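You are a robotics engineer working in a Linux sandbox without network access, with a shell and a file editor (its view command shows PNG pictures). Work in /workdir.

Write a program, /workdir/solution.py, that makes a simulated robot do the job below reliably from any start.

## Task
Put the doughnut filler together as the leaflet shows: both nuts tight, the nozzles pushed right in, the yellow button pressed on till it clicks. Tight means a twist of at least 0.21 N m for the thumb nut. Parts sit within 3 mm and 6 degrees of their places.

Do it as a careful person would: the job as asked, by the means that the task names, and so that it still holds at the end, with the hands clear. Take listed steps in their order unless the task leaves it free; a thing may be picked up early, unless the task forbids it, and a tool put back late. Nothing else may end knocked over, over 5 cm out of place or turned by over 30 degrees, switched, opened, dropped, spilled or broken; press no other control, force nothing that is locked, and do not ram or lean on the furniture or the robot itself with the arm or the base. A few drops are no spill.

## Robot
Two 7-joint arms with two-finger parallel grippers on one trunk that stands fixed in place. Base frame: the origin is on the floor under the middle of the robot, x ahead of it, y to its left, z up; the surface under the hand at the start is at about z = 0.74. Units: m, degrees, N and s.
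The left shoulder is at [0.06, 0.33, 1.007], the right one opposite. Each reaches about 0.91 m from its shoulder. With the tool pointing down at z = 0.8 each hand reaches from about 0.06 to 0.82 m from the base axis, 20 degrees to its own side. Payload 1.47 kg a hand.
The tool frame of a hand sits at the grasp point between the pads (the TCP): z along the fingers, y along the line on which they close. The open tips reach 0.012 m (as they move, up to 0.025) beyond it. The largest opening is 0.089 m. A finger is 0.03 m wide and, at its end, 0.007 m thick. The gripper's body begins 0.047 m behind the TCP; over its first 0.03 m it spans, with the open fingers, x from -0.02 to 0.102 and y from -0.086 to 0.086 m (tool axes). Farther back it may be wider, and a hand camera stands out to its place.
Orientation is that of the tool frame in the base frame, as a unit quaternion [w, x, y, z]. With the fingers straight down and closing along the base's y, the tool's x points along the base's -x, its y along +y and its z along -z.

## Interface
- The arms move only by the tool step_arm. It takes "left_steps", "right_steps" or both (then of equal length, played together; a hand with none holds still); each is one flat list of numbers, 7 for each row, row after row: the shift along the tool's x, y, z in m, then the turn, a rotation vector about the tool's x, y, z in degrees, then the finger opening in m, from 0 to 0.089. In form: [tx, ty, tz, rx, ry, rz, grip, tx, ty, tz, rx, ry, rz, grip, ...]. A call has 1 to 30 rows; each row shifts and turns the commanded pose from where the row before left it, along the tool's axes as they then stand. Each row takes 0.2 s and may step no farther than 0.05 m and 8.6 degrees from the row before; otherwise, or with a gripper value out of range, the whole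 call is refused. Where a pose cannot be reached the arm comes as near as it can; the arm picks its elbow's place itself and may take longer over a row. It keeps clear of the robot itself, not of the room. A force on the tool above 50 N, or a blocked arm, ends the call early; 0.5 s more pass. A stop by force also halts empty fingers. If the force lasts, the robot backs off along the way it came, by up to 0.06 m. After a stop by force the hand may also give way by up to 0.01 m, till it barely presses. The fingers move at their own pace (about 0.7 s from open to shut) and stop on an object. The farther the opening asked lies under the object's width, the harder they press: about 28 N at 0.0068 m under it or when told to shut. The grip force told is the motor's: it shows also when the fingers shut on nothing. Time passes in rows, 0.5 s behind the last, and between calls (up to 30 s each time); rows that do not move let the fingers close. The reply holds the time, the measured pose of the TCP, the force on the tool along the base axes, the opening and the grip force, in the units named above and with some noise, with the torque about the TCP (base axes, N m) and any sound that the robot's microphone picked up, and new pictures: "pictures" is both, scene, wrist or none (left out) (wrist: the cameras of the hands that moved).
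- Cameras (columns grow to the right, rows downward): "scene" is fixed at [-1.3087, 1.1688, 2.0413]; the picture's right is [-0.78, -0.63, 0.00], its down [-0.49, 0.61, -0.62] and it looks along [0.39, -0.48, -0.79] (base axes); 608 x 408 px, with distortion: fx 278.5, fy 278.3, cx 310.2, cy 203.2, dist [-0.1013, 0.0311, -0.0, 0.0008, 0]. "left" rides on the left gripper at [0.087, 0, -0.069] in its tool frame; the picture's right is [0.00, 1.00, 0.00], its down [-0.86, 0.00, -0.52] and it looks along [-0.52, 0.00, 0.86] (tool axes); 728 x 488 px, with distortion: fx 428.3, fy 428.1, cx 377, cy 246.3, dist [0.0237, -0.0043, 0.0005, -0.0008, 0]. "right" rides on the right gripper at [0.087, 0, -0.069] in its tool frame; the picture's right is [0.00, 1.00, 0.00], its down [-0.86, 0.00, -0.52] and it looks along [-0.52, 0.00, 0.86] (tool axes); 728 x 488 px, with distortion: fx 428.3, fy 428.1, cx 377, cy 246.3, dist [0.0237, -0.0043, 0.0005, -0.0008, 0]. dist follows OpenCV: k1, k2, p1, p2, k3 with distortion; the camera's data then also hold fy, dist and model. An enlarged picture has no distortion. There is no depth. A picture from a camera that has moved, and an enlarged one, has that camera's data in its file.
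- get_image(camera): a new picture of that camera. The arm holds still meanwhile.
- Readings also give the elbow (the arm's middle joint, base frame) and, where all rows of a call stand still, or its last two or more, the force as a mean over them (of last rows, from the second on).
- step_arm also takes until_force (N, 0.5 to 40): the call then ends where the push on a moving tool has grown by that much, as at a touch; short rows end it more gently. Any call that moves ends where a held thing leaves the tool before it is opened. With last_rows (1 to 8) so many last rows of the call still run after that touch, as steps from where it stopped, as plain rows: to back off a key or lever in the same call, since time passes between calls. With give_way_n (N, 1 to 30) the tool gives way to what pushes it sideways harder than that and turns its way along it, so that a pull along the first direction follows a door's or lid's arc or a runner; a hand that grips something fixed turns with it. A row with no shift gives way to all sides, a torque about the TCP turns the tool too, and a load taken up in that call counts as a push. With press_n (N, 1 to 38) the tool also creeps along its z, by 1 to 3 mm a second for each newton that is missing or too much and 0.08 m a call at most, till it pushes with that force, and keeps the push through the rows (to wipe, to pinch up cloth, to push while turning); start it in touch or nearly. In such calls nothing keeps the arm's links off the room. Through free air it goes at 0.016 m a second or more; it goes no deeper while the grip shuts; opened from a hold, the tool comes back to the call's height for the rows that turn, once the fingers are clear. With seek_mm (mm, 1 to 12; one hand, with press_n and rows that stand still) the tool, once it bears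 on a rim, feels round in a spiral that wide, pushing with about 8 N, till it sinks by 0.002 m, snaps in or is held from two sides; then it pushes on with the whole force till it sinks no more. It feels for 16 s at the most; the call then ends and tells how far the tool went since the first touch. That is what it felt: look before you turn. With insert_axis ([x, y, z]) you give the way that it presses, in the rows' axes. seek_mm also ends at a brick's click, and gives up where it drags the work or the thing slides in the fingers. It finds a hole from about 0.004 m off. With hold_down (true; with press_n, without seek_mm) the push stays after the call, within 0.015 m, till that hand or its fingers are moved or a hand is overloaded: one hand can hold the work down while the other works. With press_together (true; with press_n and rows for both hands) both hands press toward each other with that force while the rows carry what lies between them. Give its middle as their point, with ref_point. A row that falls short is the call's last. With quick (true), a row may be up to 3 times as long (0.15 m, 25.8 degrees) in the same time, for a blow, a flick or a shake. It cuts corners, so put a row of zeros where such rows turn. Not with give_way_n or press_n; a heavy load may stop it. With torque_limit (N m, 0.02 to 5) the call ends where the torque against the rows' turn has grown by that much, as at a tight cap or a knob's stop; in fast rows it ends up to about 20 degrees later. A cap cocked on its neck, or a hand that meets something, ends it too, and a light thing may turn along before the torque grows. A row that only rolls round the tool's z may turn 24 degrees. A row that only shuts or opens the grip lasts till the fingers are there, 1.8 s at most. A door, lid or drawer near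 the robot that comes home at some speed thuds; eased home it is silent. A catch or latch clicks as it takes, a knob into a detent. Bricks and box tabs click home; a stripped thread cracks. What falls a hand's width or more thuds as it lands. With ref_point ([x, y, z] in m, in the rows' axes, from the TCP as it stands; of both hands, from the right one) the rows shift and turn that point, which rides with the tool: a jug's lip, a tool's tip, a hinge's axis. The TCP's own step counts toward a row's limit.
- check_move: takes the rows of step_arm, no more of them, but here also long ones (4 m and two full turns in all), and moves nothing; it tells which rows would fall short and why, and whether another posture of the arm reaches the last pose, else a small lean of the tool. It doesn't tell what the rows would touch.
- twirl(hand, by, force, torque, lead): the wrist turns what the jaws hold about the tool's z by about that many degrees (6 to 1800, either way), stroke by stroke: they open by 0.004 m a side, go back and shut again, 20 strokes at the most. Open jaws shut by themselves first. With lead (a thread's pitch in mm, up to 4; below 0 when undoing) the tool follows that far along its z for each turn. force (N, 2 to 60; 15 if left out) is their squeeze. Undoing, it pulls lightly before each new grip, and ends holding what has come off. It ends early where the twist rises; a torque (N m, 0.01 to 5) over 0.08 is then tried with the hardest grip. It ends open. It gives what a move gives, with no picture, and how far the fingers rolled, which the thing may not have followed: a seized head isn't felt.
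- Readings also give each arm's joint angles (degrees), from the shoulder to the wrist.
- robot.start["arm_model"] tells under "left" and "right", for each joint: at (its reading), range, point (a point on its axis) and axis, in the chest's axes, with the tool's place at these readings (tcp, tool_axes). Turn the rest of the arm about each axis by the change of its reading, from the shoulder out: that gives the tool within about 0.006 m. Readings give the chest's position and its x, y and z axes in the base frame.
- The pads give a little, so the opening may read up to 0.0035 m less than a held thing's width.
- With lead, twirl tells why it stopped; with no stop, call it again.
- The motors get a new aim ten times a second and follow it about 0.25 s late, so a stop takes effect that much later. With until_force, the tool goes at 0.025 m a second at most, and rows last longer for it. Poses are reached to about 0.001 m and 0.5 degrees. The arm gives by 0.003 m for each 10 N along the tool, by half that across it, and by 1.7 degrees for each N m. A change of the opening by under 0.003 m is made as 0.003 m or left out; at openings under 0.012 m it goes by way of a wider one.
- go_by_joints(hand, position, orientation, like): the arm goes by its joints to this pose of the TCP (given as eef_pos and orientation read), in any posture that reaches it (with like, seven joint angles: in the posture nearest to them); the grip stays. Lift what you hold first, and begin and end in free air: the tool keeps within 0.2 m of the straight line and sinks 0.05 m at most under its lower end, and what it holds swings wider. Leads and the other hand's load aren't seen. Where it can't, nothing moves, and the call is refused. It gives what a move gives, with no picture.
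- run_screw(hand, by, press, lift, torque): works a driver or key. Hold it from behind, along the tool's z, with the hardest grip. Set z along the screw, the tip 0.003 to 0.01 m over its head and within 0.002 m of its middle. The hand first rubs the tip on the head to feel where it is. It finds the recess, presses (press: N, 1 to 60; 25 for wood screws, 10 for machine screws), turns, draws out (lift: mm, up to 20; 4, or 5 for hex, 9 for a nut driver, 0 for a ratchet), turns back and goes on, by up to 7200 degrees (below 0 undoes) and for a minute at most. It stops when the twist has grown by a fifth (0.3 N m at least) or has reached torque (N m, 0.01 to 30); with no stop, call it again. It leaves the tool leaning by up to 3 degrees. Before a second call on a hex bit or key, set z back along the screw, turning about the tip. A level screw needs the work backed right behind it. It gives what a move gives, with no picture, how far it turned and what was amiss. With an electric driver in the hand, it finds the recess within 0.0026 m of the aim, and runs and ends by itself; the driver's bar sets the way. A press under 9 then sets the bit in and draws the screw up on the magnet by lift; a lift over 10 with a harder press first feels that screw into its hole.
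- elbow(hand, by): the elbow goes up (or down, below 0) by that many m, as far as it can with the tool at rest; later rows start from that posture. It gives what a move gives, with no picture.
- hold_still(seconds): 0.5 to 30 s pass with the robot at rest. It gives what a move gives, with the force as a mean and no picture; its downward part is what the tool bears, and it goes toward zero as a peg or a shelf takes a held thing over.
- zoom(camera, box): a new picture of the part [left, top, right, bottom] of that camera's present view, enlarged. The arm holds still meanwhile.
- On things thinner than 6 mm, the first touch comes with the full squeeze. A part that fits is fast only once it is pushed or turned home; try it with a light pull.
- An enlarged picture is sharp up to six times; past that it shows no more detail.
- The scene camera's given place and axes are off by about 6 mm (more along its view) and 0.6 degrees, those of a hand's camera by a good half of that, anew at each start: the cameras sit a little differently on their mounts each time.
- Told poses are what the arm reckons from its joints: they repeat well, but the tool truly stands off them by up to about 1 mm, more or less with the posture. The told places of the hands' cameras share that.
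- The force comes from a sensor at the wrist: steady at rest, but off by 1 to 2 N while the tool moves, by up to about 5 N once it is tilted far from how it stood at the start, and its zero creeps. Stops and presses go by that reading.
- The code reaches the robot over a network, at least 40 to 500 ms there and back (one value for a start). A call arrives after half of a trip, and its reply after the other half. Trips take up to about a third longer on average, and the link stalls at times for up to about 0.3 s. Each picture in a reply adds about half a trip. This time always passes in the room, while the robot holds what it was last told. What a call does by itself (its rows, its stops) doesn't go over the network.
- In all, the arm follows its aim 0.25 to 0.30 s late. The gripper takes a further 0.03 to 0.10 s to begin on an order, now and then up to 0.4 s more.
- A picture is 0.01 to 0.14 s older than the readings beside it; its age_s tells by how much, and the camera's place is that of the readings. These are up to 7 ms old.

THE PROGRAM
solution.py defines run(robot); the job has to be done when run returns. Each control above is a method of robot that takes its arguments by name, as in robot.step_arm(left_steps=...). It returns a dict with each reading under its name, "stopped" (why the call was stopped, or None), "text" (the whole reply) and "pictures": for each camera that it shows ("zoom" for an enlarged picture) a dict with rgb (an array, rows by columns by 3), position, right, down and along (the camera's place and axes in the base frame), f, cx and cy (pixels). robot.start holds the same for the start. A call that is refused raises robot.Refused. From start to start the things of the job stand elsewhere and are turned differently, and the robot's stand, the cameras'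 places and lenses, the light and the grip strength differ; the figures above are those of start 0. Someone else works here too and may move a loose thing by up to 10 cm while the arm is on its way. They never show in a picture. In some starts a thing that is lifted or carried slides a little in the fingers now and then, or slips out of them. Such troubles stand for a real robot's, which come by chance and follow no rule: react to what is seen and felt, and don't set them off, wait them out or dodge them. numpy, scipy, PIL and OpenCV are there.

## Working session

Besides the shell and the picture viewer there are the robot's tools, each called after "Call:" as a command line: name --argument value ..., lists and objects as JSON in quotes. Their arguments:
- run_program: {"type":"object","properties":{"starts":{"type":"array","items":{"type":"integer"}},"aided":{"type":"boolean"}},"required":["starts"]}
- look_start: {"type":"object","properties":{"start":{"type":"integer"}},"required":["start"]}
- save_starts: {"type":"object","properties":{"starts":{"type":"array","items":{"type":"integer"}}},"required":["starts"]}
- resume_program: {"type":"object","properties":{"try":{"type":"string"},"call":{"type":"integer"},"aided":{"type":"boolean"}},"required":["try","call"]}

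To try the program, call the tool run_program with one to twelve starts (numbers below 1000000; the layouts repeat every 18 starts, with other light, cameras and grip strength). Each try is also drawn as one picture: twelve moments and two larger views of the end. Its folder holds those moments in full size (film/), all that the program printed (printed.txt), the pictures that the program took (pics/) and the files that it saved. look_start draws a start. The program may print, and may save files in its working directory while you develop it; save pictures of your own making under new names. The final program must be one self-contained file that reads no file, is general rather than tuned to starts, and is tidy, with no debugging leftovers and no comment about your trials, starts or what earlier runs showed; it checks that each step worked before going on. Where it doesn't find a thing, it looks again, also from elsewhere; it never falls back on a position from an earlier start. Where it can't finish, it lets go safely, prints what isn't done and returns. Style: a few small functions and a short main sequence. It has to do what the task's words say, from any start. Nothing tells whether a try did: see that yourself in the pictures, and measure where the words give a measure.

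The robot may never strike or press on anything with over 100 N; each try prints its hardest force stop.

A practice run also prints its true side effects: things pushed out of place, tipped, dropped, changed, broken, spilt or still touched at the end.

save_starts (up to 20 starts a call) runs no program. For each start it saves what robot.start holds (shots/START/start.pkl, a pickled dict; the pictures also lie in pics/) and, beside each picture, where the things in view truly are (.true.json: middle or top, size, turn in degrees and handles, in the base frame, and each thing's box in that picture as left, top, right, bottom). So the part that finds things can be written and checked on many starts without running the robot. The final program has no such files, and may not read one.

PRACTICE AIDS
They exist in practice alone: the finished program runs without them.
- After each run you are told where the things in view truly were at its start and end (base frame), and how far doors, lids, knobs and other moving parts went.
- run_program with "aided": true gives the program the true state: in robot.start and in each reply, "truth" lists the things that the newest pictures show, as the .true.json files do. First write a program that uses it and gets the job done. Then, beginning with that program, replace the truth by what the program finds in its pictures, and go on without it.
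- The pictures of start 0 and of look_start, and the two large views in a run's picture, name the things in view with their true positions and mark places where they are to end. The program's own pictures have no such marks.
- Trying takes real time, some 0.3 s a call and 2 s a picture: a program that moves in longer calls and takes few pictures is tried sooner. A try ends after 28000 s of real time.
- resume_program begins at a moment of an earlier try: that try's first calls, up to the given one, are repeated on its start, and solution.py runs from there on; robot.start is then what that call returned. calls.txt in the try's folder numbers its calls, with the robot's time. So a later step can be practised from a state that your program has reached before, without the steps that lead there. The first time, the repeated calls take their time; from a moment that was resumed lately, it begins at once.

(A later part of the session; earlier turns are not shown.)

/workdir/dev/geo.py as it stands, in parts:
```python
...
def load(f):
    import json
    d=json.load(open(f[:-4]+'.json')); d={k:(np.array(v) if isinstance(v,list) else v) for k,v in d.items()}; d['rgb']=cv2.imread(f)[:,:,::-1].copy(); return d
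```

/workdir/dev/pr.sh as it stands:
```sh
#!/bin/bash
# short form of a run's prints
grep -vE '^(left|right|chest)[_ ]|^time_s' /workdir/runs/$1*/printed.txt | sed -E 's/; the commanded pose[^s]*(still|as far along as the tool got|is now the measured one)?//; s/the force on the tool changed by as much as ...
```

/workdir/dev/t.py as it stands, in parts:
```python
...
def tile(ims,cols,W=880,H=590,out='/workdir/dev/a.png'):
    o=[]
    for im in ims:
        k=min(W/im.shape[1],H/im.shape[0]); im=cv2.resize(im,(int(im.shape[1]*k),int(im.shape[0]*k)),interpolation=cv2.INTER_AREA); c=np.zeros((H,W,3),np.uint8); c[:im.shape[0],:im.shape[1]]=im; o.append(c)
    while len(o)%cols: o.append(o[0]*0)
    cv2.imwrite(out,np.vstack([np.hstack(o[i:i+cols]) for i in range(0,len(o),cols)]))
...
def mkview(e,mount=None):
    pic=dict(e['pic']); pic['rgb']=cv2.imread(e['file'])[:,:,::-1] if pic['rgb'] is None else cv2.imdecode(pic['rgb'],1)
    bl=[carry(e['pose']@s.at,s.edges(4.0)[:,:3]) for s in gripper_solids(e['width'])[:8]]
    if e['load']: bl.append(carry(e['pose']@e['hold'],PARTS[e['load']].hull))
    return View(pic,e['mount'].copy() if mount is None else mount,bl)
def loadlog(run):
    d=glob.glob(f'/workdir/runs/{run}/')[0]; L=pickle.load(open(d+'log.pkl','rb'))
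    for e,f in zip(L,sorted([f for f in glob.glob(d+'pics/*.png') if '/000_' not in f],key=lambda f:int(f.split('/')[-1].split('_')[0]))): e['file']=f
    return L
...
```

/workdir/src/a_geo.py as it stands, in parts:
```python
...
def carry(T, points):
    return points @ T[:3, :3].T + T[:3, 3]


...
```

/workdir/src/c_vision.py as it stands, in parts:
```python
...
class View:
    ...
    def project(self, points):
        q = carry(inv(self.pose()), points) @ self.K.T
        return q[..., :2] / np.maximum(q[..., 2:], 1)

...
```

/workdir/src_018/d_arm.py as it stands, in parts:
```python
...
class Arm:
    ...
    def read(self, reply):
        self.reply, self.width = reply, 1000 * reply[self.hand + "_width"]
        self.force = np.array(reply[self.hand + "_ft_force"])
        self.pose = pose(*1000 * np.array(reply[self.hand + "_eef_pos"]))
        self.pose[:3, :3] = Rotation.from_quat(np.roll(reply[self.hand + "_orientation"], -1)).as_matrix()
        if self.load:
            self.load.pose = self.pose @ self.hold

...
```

```bash
cd /workdir; for r in runs/018_* runs/017_*; do sed -n '/== nozzle 1/,/== plunger/p' $r/printed.txt | grep -E "lowered|pushed|sought|placed" | sed -E 's/^\[[0-9]+ [0-9]+s\] +//; s/off \[[^]]*\]//; s/ +/ /g' | cut -c1-120 | sed "s/^/${r##*start} /"; done | head -90; cat runs/018_start20/calls.txt | head -5; ls runs/018_start20
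```

```text
20 lowered False short -0.3 [-1.6 0.2 -2.3] [0.05, 0.01, 0.0] 
20 pushed 13 [ 0.67 -1.75 0.92] [-11.3 6.1 2.9]
20 placed view [75] q 0.40 misfit [ 1.65 -2.74 1.72]
20 placed view [75, 76, 77, 78] q 0.59 misfit [3.07 0.08 3.54]
20 pushed 13 [2.58 0.1 1.19] [-14.1 1.7 4.1]
20 placed view [83] q 0.48 misfit [2.62 0.12 2.66]
20 placed view [83, 84, 85, 86] q 0.56 misfit [ 3.54 -0.63 2.96]
20 lowered False short -0.7 [-2.6 0. -2.4] [0.15, 0.0, 0.03] 
20 pushed 13 [ 1.19 -0.77 0.46] [-12. 5.7 2.2]
20 placed view [103] q 0.54 misfit [3.23 0.82 3.01]
20 placed view [103, 104, 105, 106] q 0.51 misfit [2.69 1.19 1.78]
21 lowered False short -0.8 [-0.4 3.1 0.4] [0.01, 0.05, 0.01] 
21 pushed 13 [ 0.79 -1.29 0.89] [-5.3 13.2 3.2]
21 placed view [74] q 0.50 misfit [ 2.49 -0.39 3.03]
21 placed view [74, 75, 76, 77] q 0.45 misfit [ 2.33 -0.04 1.04]
21 lowered False short -0.9 [ 0.9 -0.2 -2.5] [0.08, 0.01, 0.03] 
21 pushed 13 [ 0.35 -1.53 0.96] [-6.6 14. 2.9]
21 placed view [82] q 0.40 misfit [ 3.02 -0.47 3.67]
21 placed view [82, 83, 84, 85] q 0.54 misfit [ 2.82 -0.45 2.62]
21 pushed 13 [ 2.94 -0.96 3.18] [-6.4 12.4 5.5]
21 placed view [90] q 0.60 misfit [ 3.28 -0.55 3.64]
21 placed view [90, 91, 92, 93] q 0.52 misfit [ 3.02 -0.38 2.11]
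21 pushed 13 [ 2.9 -0.56 2.08] [-8.8 13.7 6. ]
21 placed view [98] q 0.57 misfit [ 3.24 -0.72 3.69]
21 placed view [98, 99, 100, 101] q 0.57 misfit [ 3.3 -0.47 2.98]
22 lowered False short 0.4 [-1.8 -3.1 -1. ] [-0.03, -0.03, 0.02] 
22 pushed 13 [ 0.81 -0.84 1.02] [ 1.2 -13.2 -0.5]
22 placed view [68] q 0.43 misfit [ 1.95 -1.76 2.35]
22 placed view [68, 69, 70, 71] q 0.48 misfit [ 1.86 -0.68 0.43]
23 lowered True short -0.9 [-0.5 -0.1 -0.5] [-0.01, -0.04, 0.0] 
23 pushed 13 [ 0.71 -1.87 0.68] [-12.1 3. 3.6]
23 placed view [95] q 0.61 misfit [3.24 0.55 3.56]
23 placed view [95, 96, 97, 98] q 0.62 misfit [2.58 0.19 3.03]
23 lowered True short 0.9 [-1. -0.1 -0.4] [0.01, -0.05, 0.0] 
23 pushed 13 [1.17 0.75 0.63] [-12.2 4. 4.5]
23 placed view [103] q 0.56 misfit [3.3 2.13 3.73]
23 placed view [103, 104, 105, 106] q 0.58 misfit [2.49 1.68 3.24]
23 pushed 13 [2.11 0.41 1.7 ] [-9.5 3. 4. ]
23 placed view [111] q 0.61 misfit [3.29 2.01 3.72]
23 placed view [111, 112, 113, 114] q 0.55 misfit [2.38 1.8 1.8 ]
23 pushed 13 [1.44 0.42 1.79] [-12.5 4.5 5.7]
23 placed view [119] q 0.57 misfit [3.32 1.84 3.81]
23 placed view [119, 120, 121, 122] q 0.58 misfit [2.55 1.79 2.38]
24 lowered False short -0.7 [ 0.3 3.4 -1.1] [0.06, -0.06, 0.04] 
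24 pushed 13 [ 0.75 -0.8 0.59] [-3.9 13.6 3.7]
24 placed view [78] q 0.45 misfit [ 1.74 -4.03 1.83]
24 placed view [78, 79, 80, 81] q 0.57 misfit [2.74 0.33 3.51]
24 lowered False short -0.6 [-0.5 0.7 -1.9] [0.08, -0.01, -0.01] 
24 pushed 13 [ 1.44 -0.94 0.98] [-4.3 13.1 3.1]
24 placed view [86] q 0.59 misfit [3.29 0.56 3.1 ]
24 placed view [86, 87, 88, 89] q 0.58 misfit [2.82 0.99 2.8 ]
24 pushed 13 [2.28 0.43 2. ] [-4. 12.4 6.1]
24 placed view [94] q 0.53 misfit [3.07 1.1 3.38]
24 placed view [94, 95, 96, 97] q 0.58 misfit [2.98 0.85 3.36]
24 pushed 13 [2.96 0.47 1.97] [-3.8 12.5 6. ]
24 placed view [102] q 0.58 misfit [3.29 0.53 3.06]
24 placed view [102, 103, 104, 105] q 0.52 misfit [2.93 0.8 3.42]
25 lowered True short 0.1 [-0.5 0.9 -0.6] [0.05, 0.07, 0.04] 
25 pushed 13 [ 0.78 -0.12 0.79] [-11.2 6.6 4.2]
25 placed view [82] q 0.41 misfit [ 2.6 -0.5 3.17]
25 placed view [82, 83, 84, 85] q 0.58 misfit [1.57 0.29 2.26]
26 lowered False short -0.8 [-1.8 -0.5 -2.2] [-0.09, 0.06, 0.01] 
26 pushed 13 [ 0.34 -1.17 0.73] [-12. -6.4 0.6]
26 placed view [91] q 0.61 misfit [3.12 0.68 3.48]
26 placed view [91, 92, 93, 94] q 0.66 misfit [2.81 0.17 2.91]
26 pushed 13 [ 2.85 -0.69 1.52] [-9.7 -8. 4.6]
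26 placed view [99] q 0.65 misfit [ 3.07 -0.05 3.64]
26 placed view [99, 100, 101, 102] q 0.63 misfit [ 3.11 -0.92 2.73]
26 pushed 13 [ 2.17 -1.41 1.55] [-10.1 -7.8 4.8]
26 placed view [107] q 0.66 misfit [ 2.98 -0.97 3.54]
26 placed view [107, 108, 109, 110] q 0.63 misfit [ 2.98 -0.01 2.63]
26 lowered False short 0.1 [-3.5 0.9 -1.9] [-0.04, 0.09, 0.07] 
26 pushed 13 [0.56 0.09 0.77] [-14.5 -2.8 1.6]
26 placed view [120] q 0.61 misfit [3.06 1.03 3.31]
26 placed view [120, 121, 122, 123] q 0.63 misfit [1.99 0.74 1.92]
27 lowered False short 0.1 [-3. 2.6 0. ] [-0.04, 0.06, -0.07] 
27 pushed 13 [1.19 0.06 0.83] [-9.2 10.2 1.9]
27 placed view [82] q 0.34 misfit [2.3 0.39 2.69]
27 placed view [82, 83, 84, 85] q 0.57 misfit [1.57 0.32 2.29]
27 lowered True short 0.4 [-0.1 1.5 -1.6] [0.03, 0.04, 0.03] 
27 pushed 13 [0.91 0.37 0.71] [-5.6 12.1 0.3]
27 placed view [90] q 0.40 misfit [ 1.2 -2.21 0.78]
27 placed view [90, 91, 92, 93] q 0.62 misfit [1.05 0.05 1.58]
30 lowered False short -0.6 [-2.2 0.3 -0.1] [0.04, 0.04, 0.0] 
30 pushed 13 [ 1.22 -0.68 0.84] [-14. 5.9 3.9]
30 placed view [96] q 0.31 misfit [1.42 0.29 1.56]
32 lowered False short 0.5 [ 0.9 -4.2 -0.5] [-0.04, 0.05, -0.09] 
32 pushed 13 [0.47 0. 0.78] [ -3.1 -12.5 -1.1]
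32 placed view [90] q 0.42 misfit [3.2 0.31 3.51]
32 placed view [90, 91, 92, 93] q 0.59 misfit [2.75 0.02 3.49]
1 2.7 s go_by_joints
2 8.7 s go_by_joints
3 9.8 s step_arm
4 12.2 s go_by_joints
5 13.2 s step_arm
calls.txt
ckpt.pkl
film
film.png
finds.pkl
log.pkl
pics
printed.txt
solution.py
```

```bash
cd /workdir; cat dev/r5.py; dev/pr.sh 019 200 | tail -30; echo; dev/pr.sh 020 200 | tail -30; python3 - <<'E'
import json,glob
t=json.load(open(glob.glob('/workdir/shots/0/pics/*scene*.true.json')[0]))
for x in (t if isinstance(t,list) else t['things']):
    if 'nozzle' in x['name'] or 'leaf' in x['name']: print(x)
print(t.keys() if isinstance(t,dict) else '')
E
```

```text
RESUME=None; NOTWIRL=True
def DROP(arm,poses): return False
def run(robot):
    bench=Bench(Counted(robot)); A,B=bench.arms
    for name,down,yawB in (('opposite',0,0),('opposite crossed',0,90),('V',45,0)):
        TA=pose(420,0,1050,-90)@pose(pitch=90+down)@pose(yaw=180)@pose(z=-fingertip(17)-2-(12 if down else 0))
        TB=pose(420,0,1050,90)@pose(pitch=90+down)@pose(yaw=180+yawB)@pose(z=-fingertip(28)-2-(12 if down else 0))
        note(name,'gap',gap(gripper(17),TA,gripper(28),TB))
        try:
            A.opening=17; B.opening=42; A.grip(17); B.grip(42)
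            A.swing(TA); note('A',A.off(TA),A.reply['left_joint angles'],odd(A))
            B.swing(TB@pose(z=-90)); note('B',B.off(TB@pose(z=-90)),B.reply['right_joint angles'],odd(B))
            for d in (50,30,20,10,5,0):
                B.follow(B.path(TB@pose(z=-d),6)); note(' at',d,'off %.1f'%B.off(TB@pose(z=-d)),B.force,odd(B))
            B.grip(28); B.look(); A.look(); note(odd(B))
            A.grip(31); A.go(TA@pose(z=-60),10); B.go(TB@pose(z=-60),10)
            for a in bench.arms: a.swing(pose(290, 500 * a.side, 1110, 90 * a.side) @ DOWN)
        except Setback as e:
            note('SETBACK',e)
    save_log()
[123 265s]   creep 1.5 short 6.54 F 0.2 [-0.2  0.6 -2.2]  None
[124 266s]   creep -1.5 short 4.20 F -0.1 [ 0.1  0.1 -0.1]  None
[125 268s]   creep -1.5 short 3.60 F 0.2 [-0.2  0.1 -0.3]  None
[126 269s]   creep -1.5 short 1.84 F 0.7 [-0.7  0.  -2.4]  None
[127 271s]   creep -1.5 short 0.60 F 0.1 [-0.1  0.1 -0.6]  None
[128 272s]   creep -1.5 short -0.66 F 2.6 [-2.6 -0.9 -2.1]  None
[129 274s]   creep -1.5 short -0.62 F 5.8 [-5.8  1.5  0.6]  None
[130 275s]   creep -1.5 short -0.65 F 8.7 [-8.7  1.1  0.1]  None
[131 278s] pressed 15 short -0.88 F 14.3 [-14.3   2.9   1.8]  None
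[132 279s] [([0.439, -0.036, 0.814], -90.0, 10), ([0.438, 0.027, 0.812], -88.0, 12)] [([0.452, -0.005, 0.804], -89.0, 0)]
[133 281s] pressed 25 short -8.86 F 21.7 [-21.7   2.    3.1]  None
[134 282s] [([0.443, -0.038, 0.814], -89.0, 13), ([0.441, 0.024, 0.812], -86.0, 12)] [([0.455, -0.007, 0.804], -88.0, 0)]
[135 285s] pressed 36 short -52.58 F 15.9 [-15.9  -1.8  -2.4]  None
[136 286s] [([0.484, -0.04, 0.813], -88.0, 12), ([0.479, 0.021, 0.812], -83.0, 11)] [([0.495, -0.009, 0.804], -85.0, 0)]
[137 287s]   creep 1.5 short -52.81 F 14.0 [-14.   -3.5  -3.7]  None
[138 289s]   creep 1.5 short -52.68 F 10.1 [-10.1  -3.6  -4.4]  None
[139 290s]   creep 1.5 short -52.58 F 8.0 [-8.  -4.  -5.2]  None
[140 292s]   creep 1.5 short -52.58 F 5.6 [-5.6 -5.7 -6.1]  None
[141 293s]   creep 1.5 short -51.88 F 3.9 [-3.9 -4.8 -6. ]  None
[142 295s]   creep 1.5 short -51.58 F 3.2 [-3.2 -5.1 -6. ]  None
[143 296s]   creep 1.5 short -51.65 F 0.5 [-0.5 -6.8 -7.3]  None
[144 298s]   creep -1.5 short -51.62 F 2.4 [-2.4 -5.8 -6.1]  None
[145 299s]   creep -1.5 short -51.62 F 4.4 [-4.4 -4.5 -5.9]  None
[146 300s]   creep -1.5 short -52.82 F 6.9 [-6.9 -3.9 -4.7]  None
[147 302s]   creep -1.5 short -52.82 F 8.7 [-8.7 -4.3 -4.3]  None
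[148 303s]   creep -1.5 short -52.92 F 13.1 [-13.1  -1.6  -2.3]  None
[149 305s]   creep -1.5 short -52.88 F 14.7 [-14.7  -1.1  -3.2]  None
[150 307s] pressed short -94.68 F 15.8 [-15.8  -1.6  -3.9]  None
[152 311s]   go: off by 9.8
[154 314s] [([0.526, -0.041, 0.812], -85.0, 12), ([0.52, 0.02, 0.812], -81.0, 12)] [([0.537, -0.009, 0.804], -83.0, 0)] [([0.577, -0.004, 0.821], -83.0, 0)]

[0 0s] opposite gap 3.999999999999986
[3 6s] A 0.3477273000434124 [-74.6, 70.6, 102.8, 146.8, 49.2, 19.5, -119.4] 
[4 8s] B 0.41728071329660443 [85.5, -63.6, -77.8, 148.2, 45.0, 39.8, -115.8] 
[5 10s]  at 50 off 0.4 [-0.2 -1.4  0.7] 
[6 12s]  at 30 off 0.3 [-0.3 -1.   0.9] 
[7 13s]  at 20 off 0.6 [-0.1 -1.1  0.7] 
[8 14s]  at 10 off 0.4 [-0.4 -1.   0.7] 
[9 15s]  at 5 off 0.6 [-0.3 -1.3  0.6] 
[10 16s]  at 0 off 0.7 [ 0.  -0.9  0.4] 
[13 18s] 
[18 30s] opposite crossed gap 3.999999999999986
[21 36s] A 0.6413804097740388 [-74.6, 70.5, 102.8, 146.8, 49.5, 19.7, -119.8] 
[22 40s] B 0.3191667952228006 [85.5, -62.3, -78.0, 147.7, 46.1, 41.1, -26.6] 
[23 42s]  at 50 off 0.2 [-0.4 -1.2  0.7] 
[24 43s]  at 30 off 0.2 [-0.4 -1.4  0.8] 
[25 44s]  at 20 off 0.3 [-0.4 -1.2  0.9] 
[26 45s]  at 10 off 0.4 [-0.3 -1.3  0.6] 
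[27 46s]  at 5 off 0.4 [-0.5 -1.2  0.8] 
[28 47s]  at 0 off 0.3 [-0.5 -1.2  0.5] 
[31 50s] 
[36 62s] V gap -13.00227277423187
[39 67s] A 0.3334589691508576 [39.1, -17.6, -13.1, 128.5, 45.0, 55.7, -86.4] 
[40 69s] B 0.7068620816991514 [38.5, -23.9, -20.1, 123.1, 37.2, 67.4, -82.2] 
[41 71s]  at 50 off 0.2 [ 0.  -0.7  0.1] 
[42 73s]  at 30 off 0.3 [-0.2 -0.7  0.1] 
[43 74s]  at 20 off 0.5 [-0.5 -0.7  0.1] 
[44 75s]  at 10 off 0.3 [-0.1 -1.   0.3] 
[45 76s]  at 5 off 0.5 [ 0.1 -0.6  0.2] 
[46 76s]  at 0 off 0.2 [-0.1 -0.6  0.4] 
[49 79s] 
{'name': 'filling nozzle', 'centre': [0.582, 0.327, 0.779], 'size': [0.017, 0.091, 0.017], 'yaw': -2.0, 'tilt': 0, 'foot_top_z': [0.77, 0.787]}
{'name': 'filling nozzle', 'centre': [0.579, 0.199, 0.779], 'size': [0.017, 0.091, 0.017], 'yaw': -2.0, 'tilt': 0, 'foot_top_z': [0.77, 0.787]}
dict_keys(['time_s', 'things'])
```

```bash
cd /workdir; cat > /tmp/v.py <<'E'
exec(open('/workdir/dev/t.py').read())
ims=[]
for r,idx in (('018_start26',(120,121,122,123)),('018_start27',(90,91,92,93))):
    L=loadlog(r)
    for i in idx:
        e=L[i]; v=mkview(e); c=carry(e['poses']['block'],np.array([0,-35,15.])); u=v.project(c[None])[0].astype(int)
        im=v.rgb[max(u[1]-55,0):u[1]+55,max(u[0]-75,0):u[0]+75,::-1]
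        if im.size: ims.append(cv2.resize(im,None,fx=4,fy=4,interpolation=cv2.INTER_CUBIC))
tile(ims,4,480,360)
E
python3 /tmp/v.py
```

```text
(no output)
```

View /workdir/dev/a.png

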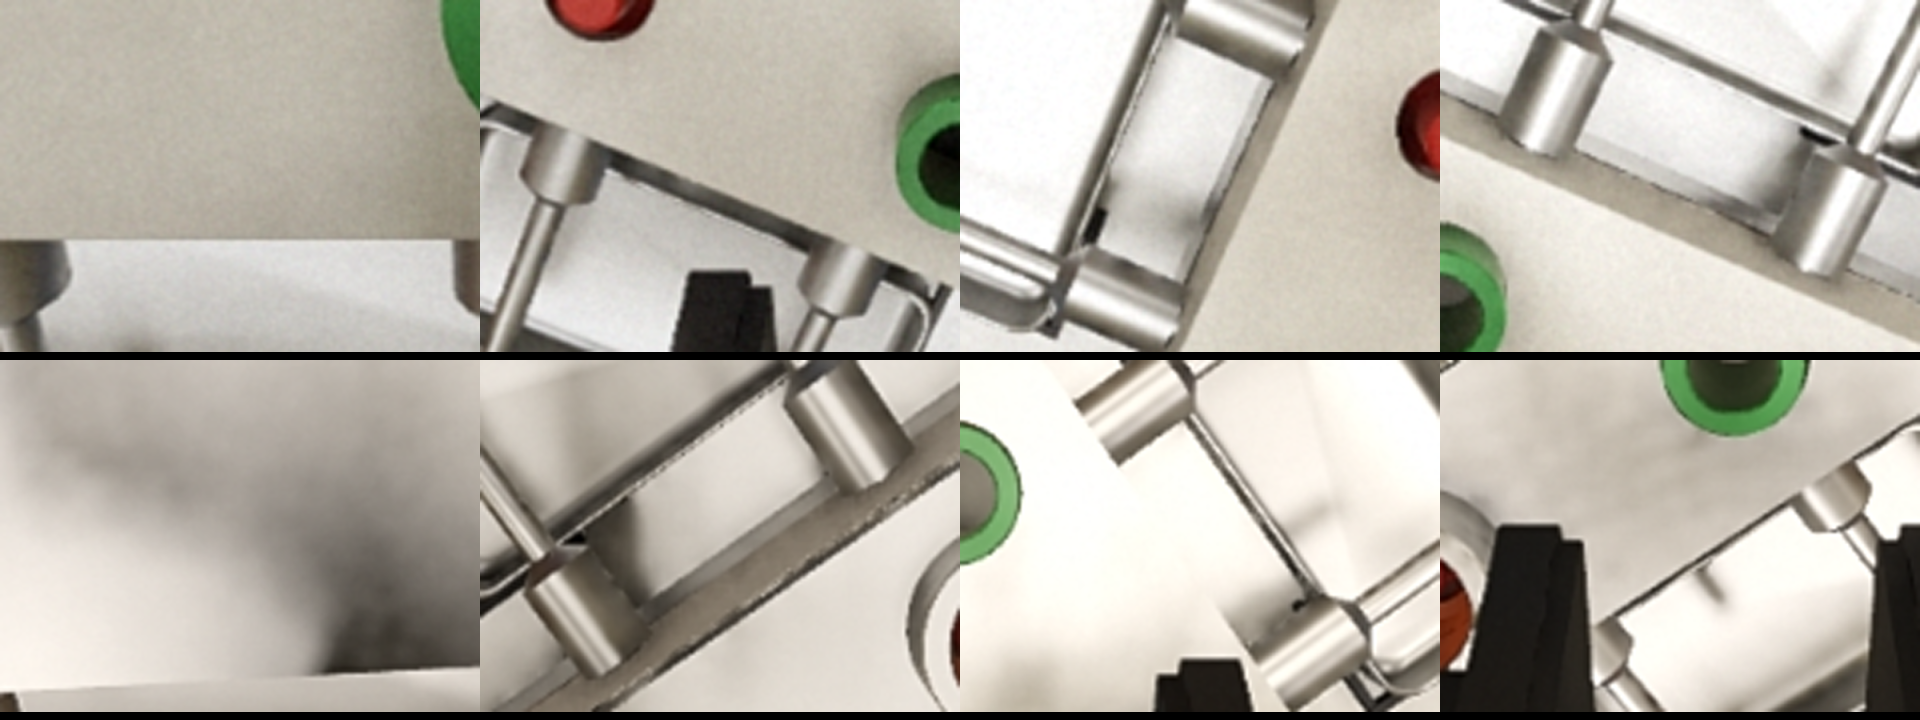

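```bash
cd /workdir; for s in 23 25 26; do sed -n '/== survey/,/== pan/p' runs/018_start$s/printed.txt | cut -c1-230; done; for r in runs/018_*; do grep -h -E "^[a-z0-9 ]+: " $r/printed.txt | grep -v test | sed "s/^/${r##*start} /"; done | sort | uniq -c | awk '{$1=$1};1' | cut -c1-110
```

```text
[31 77s] == survey 21:21:40 cpu 19
[31 77s] pull 60.0 room 110.14415247955756 {np.float64(0.0): 5, np.float64(20.0): 2, np.float64(40.0): 1, np.float64(60.0): 0}
[34 114s] pick base left lean 12 view 14 q 0.56 moved [ 0.45  0.24  0.    0.02 -0.   -0.  ]
[37 118s]   gripped 58.5 28.0 force [ 1.3 -0.2  2. ] off [ 0.26  0.58 -0.23 -0.03  0.06  0.32]
base: the base slipped out of the fingers
[38 122s]   SETBACK [ 636.65   78.15  740.   -104.17    0.      0.  ]
[48 140s]   truth base [654.  83. 804.] -104.0 0 dist 18
[48 140s]   SEEDED base [15, 16, 17] q 0.68 [ 653.46   82.66  740.5  -103.91    0.     -0.  ] tilt 0 dc [-0.54 -0.34 -0.  ] clear 0.5
[48 140s] pull 20.0 room 68.65506376270368 {np.float64(0.0): 1, np.float64(20.0): 0}
[51 170s] pick base left lean 12 view 18 q 0.55 moved [-0.03  0.28 -0.   -0.03  0.    0.  ]
[54 175s]   gripped 58.5 28.0 force [ 2.2 -0.6  0.9] off [ 0.27  0.31  0.12 -0.01 -0.21  0.37]
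[55 177s]   pulled None [16.4 -0.1 -0.2] 57.7 [-4.71  9.48  4.03  0.3   0.19  1.21]
[57 180s]   go: off by 10.8
[66 197s]   truth base [623.  88. 804.] -104.0 0 dist 2
[66 197s]   SEEDED base [19, 20, 21] q 0.68 [ 623.27   88.1   740.5  -103.78    0.     -0.  ] tilt 0 dc [ 0.27  0.1  -0.  ] clear 0.5
[66 197s] == pan 21:25:28 cpu 106
[31 81s] == survey 21:21:59 cpu 18
[31 81s] pull 60.0 room 72.13315900082318 {np.float64(0.0): 5, np.float64(20.0): 2, np.float64(40.0): 1, np.float64(60.0): 0}
[34 118s] pick base left lean 12 view 14 q 0.56 moved [ 0.36 -0.01  0.   -0.01 -0.    0.  ]
[37 124s]   gripped 58.4 27.5 force [ 2.7 -1.1  0.7] off [ 0.17  0.5  -0.15  0.05  0.06  0.21]
base: the base slipped out of the fingers
[38 128s]   SETBACK [ 635.33   60.72  740.   -118.52    0.      0.  ]
[48 149s]   truth base [656.  68. 804.] -119.0 0 dist 22
[48 149s]   SEEDED base [15, 16, 17] q 0.71 [ 655.25   68.7   740.5  -119.37    0.     -0.  ] tilt 0 dc [-0.75  0.7  -0.  ] clear 0.5
[48 149s] pull 20.0 room 40.49174107551141 {np.float64(0.0): 1, np.float64(20.0): 0}
[51 174s] pick base left lean 12 view 18 q 0.54 moved [ 0.28  0.29 -0.    0.04  0.   -0.  ]
[54 180s]   gripped 58.4 27.3 force [ 0.8 -0.2  0.4] off [ 0.07  0.15  0.08  0.06 -0.06  0.33]
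[55 183s]   pulled None [17.5 -2.4  1.3] 57.5 [-6.85  8.01  3.74 -0.61  0.56  1.22]
[57 186s]   go: off by 10.7
[66 206s]   truth base [627.  73. 804.] -120.0 0 dist 4
[66 206s]   SEEDED base [19, 20, 21] q 0.70 [ 626.44   73.93  740.5  -120.18    0.     -0.  ] tilt 0 dc [-0.56  0.93 -0.  ] clear 0.5
[66 206s] == pan 21:25:24 cpu 91
[31 83s] == survey 21:21:54 cpu 18
[31 83s] pull 40.0 room 56.70473764759374 {np.float64(0.0): 1, np.float64(20.0): 1, np.float64(40.0): 0}
[34 118s] pick base left lean 12 view 14 q 0.61 moved [-0.29  0.33  0.    0.1  -0.   -0.  ]
[37 122s]   gripped 58.9 28.4 force [-0.4  0.   0.6] off [-0.1   0.09 -0.24  0.17  0.07 -0.14]
[38 125s]   pulled None [12.8  3.9  0.1] 58.1 [ 2.15 13.2  -0.88  1.73 -0.41  1.87]
[40 129s]   go: off by 8.4
[49 149s]   truth base [603.  90. 804.] -46.0 0 dist 9
[49 149s]   SEEDED base [15, 16, 17] q 0.68 [602.94  89.46 740.5  -46.3    0.     0.  ] tilt 0 dc [-0.06 -0.54 -0.  ] clear 0.5
[49 149s] == pan 21:23:48 cpu 49
1 20 nozzle 1: no hand can bring the nozzle 1 to its place
2 20 nozzle 1: the nozzle 1 does not sit in its place
1 20 nozzle 2: the nozzle 2 does not sit in its place
1 20 nozzle 2: the nozzle 2 is not between the fingers
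3 21 nozzle 2: the nozzle 2 does not sit in its place
1 22 gasket: the gasket is not between the fingers
2 22 nozzle 2: no hand can bring the nozzle 2 to its place
1 22 plunger: the plunger slipped out of the fingers
1 23 base: the base slipped out of the fingers
3 23 nozzle 2: the nozzle 2 does not sit in its place
2 23 nut 2: no hand can bring the nut 2 to its place
2 23 plate: no hand can bring the plate to its place
2 23 plunger: no hand can bring the plunger to its place
3 24 nozzle 2: the nozzle 2 does not sit in its place
1 24 nut 1: the nut 1 is not where it was
2 24 pan: the pan slipped out of the fingers
2 24 plunger: no hand can bring the plunger to its place
1 25 base: the base slipped out of the fingers
1 25 button: the left hand did not arrive (out of reach)
1 25 hopper: the fingers met something on the way to the hopper
1 25 hopper: the hopper does not sit in its place
2 25 nozzle 1: the fingers met something on the way to the nozzle 1
2 25 nut 1: no hand can bring the nut 1 to its place
1 26 button: the left hand did not arrive (out of reach)
2 26 gasket: no hand can bring the gasket to its place
2 26 hopper: no hand can bring the hopper to its place
3 26 nozzle 1: the nozzle 1 does not sit in its place
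1 26 pan: the fingers met something on the way to the pan
2 26 plate: no hand can bring the plate to its place
1 27 gasket: the gasket does not sit in its place
2 27 nut 2: no hand can bring the nut 2 to its place
2 27 plunger: no hand can bring the plunger to its place
1 27 sleeve: the sleeve is not where it was
1 28 block: no hand can bring the block to its place
1 28 block: the block does not go on
1 30 button: the right hand did not arrive (out of reach)
1 30 lid: the filler is not where it was
2 30 nozzle 2: no hand can bring the nozzle 2 to its place
2 30 nut 2: no hand can bring the nut 2 to its place
1 30 pan: the pan is not between the fingers
1 30 valve: no hand can bring the valve to its place
1 32 button: the left hand did not arrive (out of reach)
1 32 hopper: the hopper does not go on
1 32 hopper: the hopper does not sit in its place
1 32 hopper: the hopper is not where it was
1 32 nozzle 2: the nozzle 2 does not sit in its place
2 32 nut 1: the nut 1 was not found
2 32 nut 2: no hand can bring the nut 2 to its place
2 34 button: no hand can bring the button to its place
2 34 gasket: no hand can bring the gasket to its place
3 34 hopper: no hand can bring the hopper to its place
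1 34 nozzle 1: the nozzle 1 does not sit in its place
3 34 nozzle 2: the nozzle 2 does not sit in its place
2 34 plate: no hand can bring the plate to its place
2 34 valve: no hand can bring the valve to its place
```

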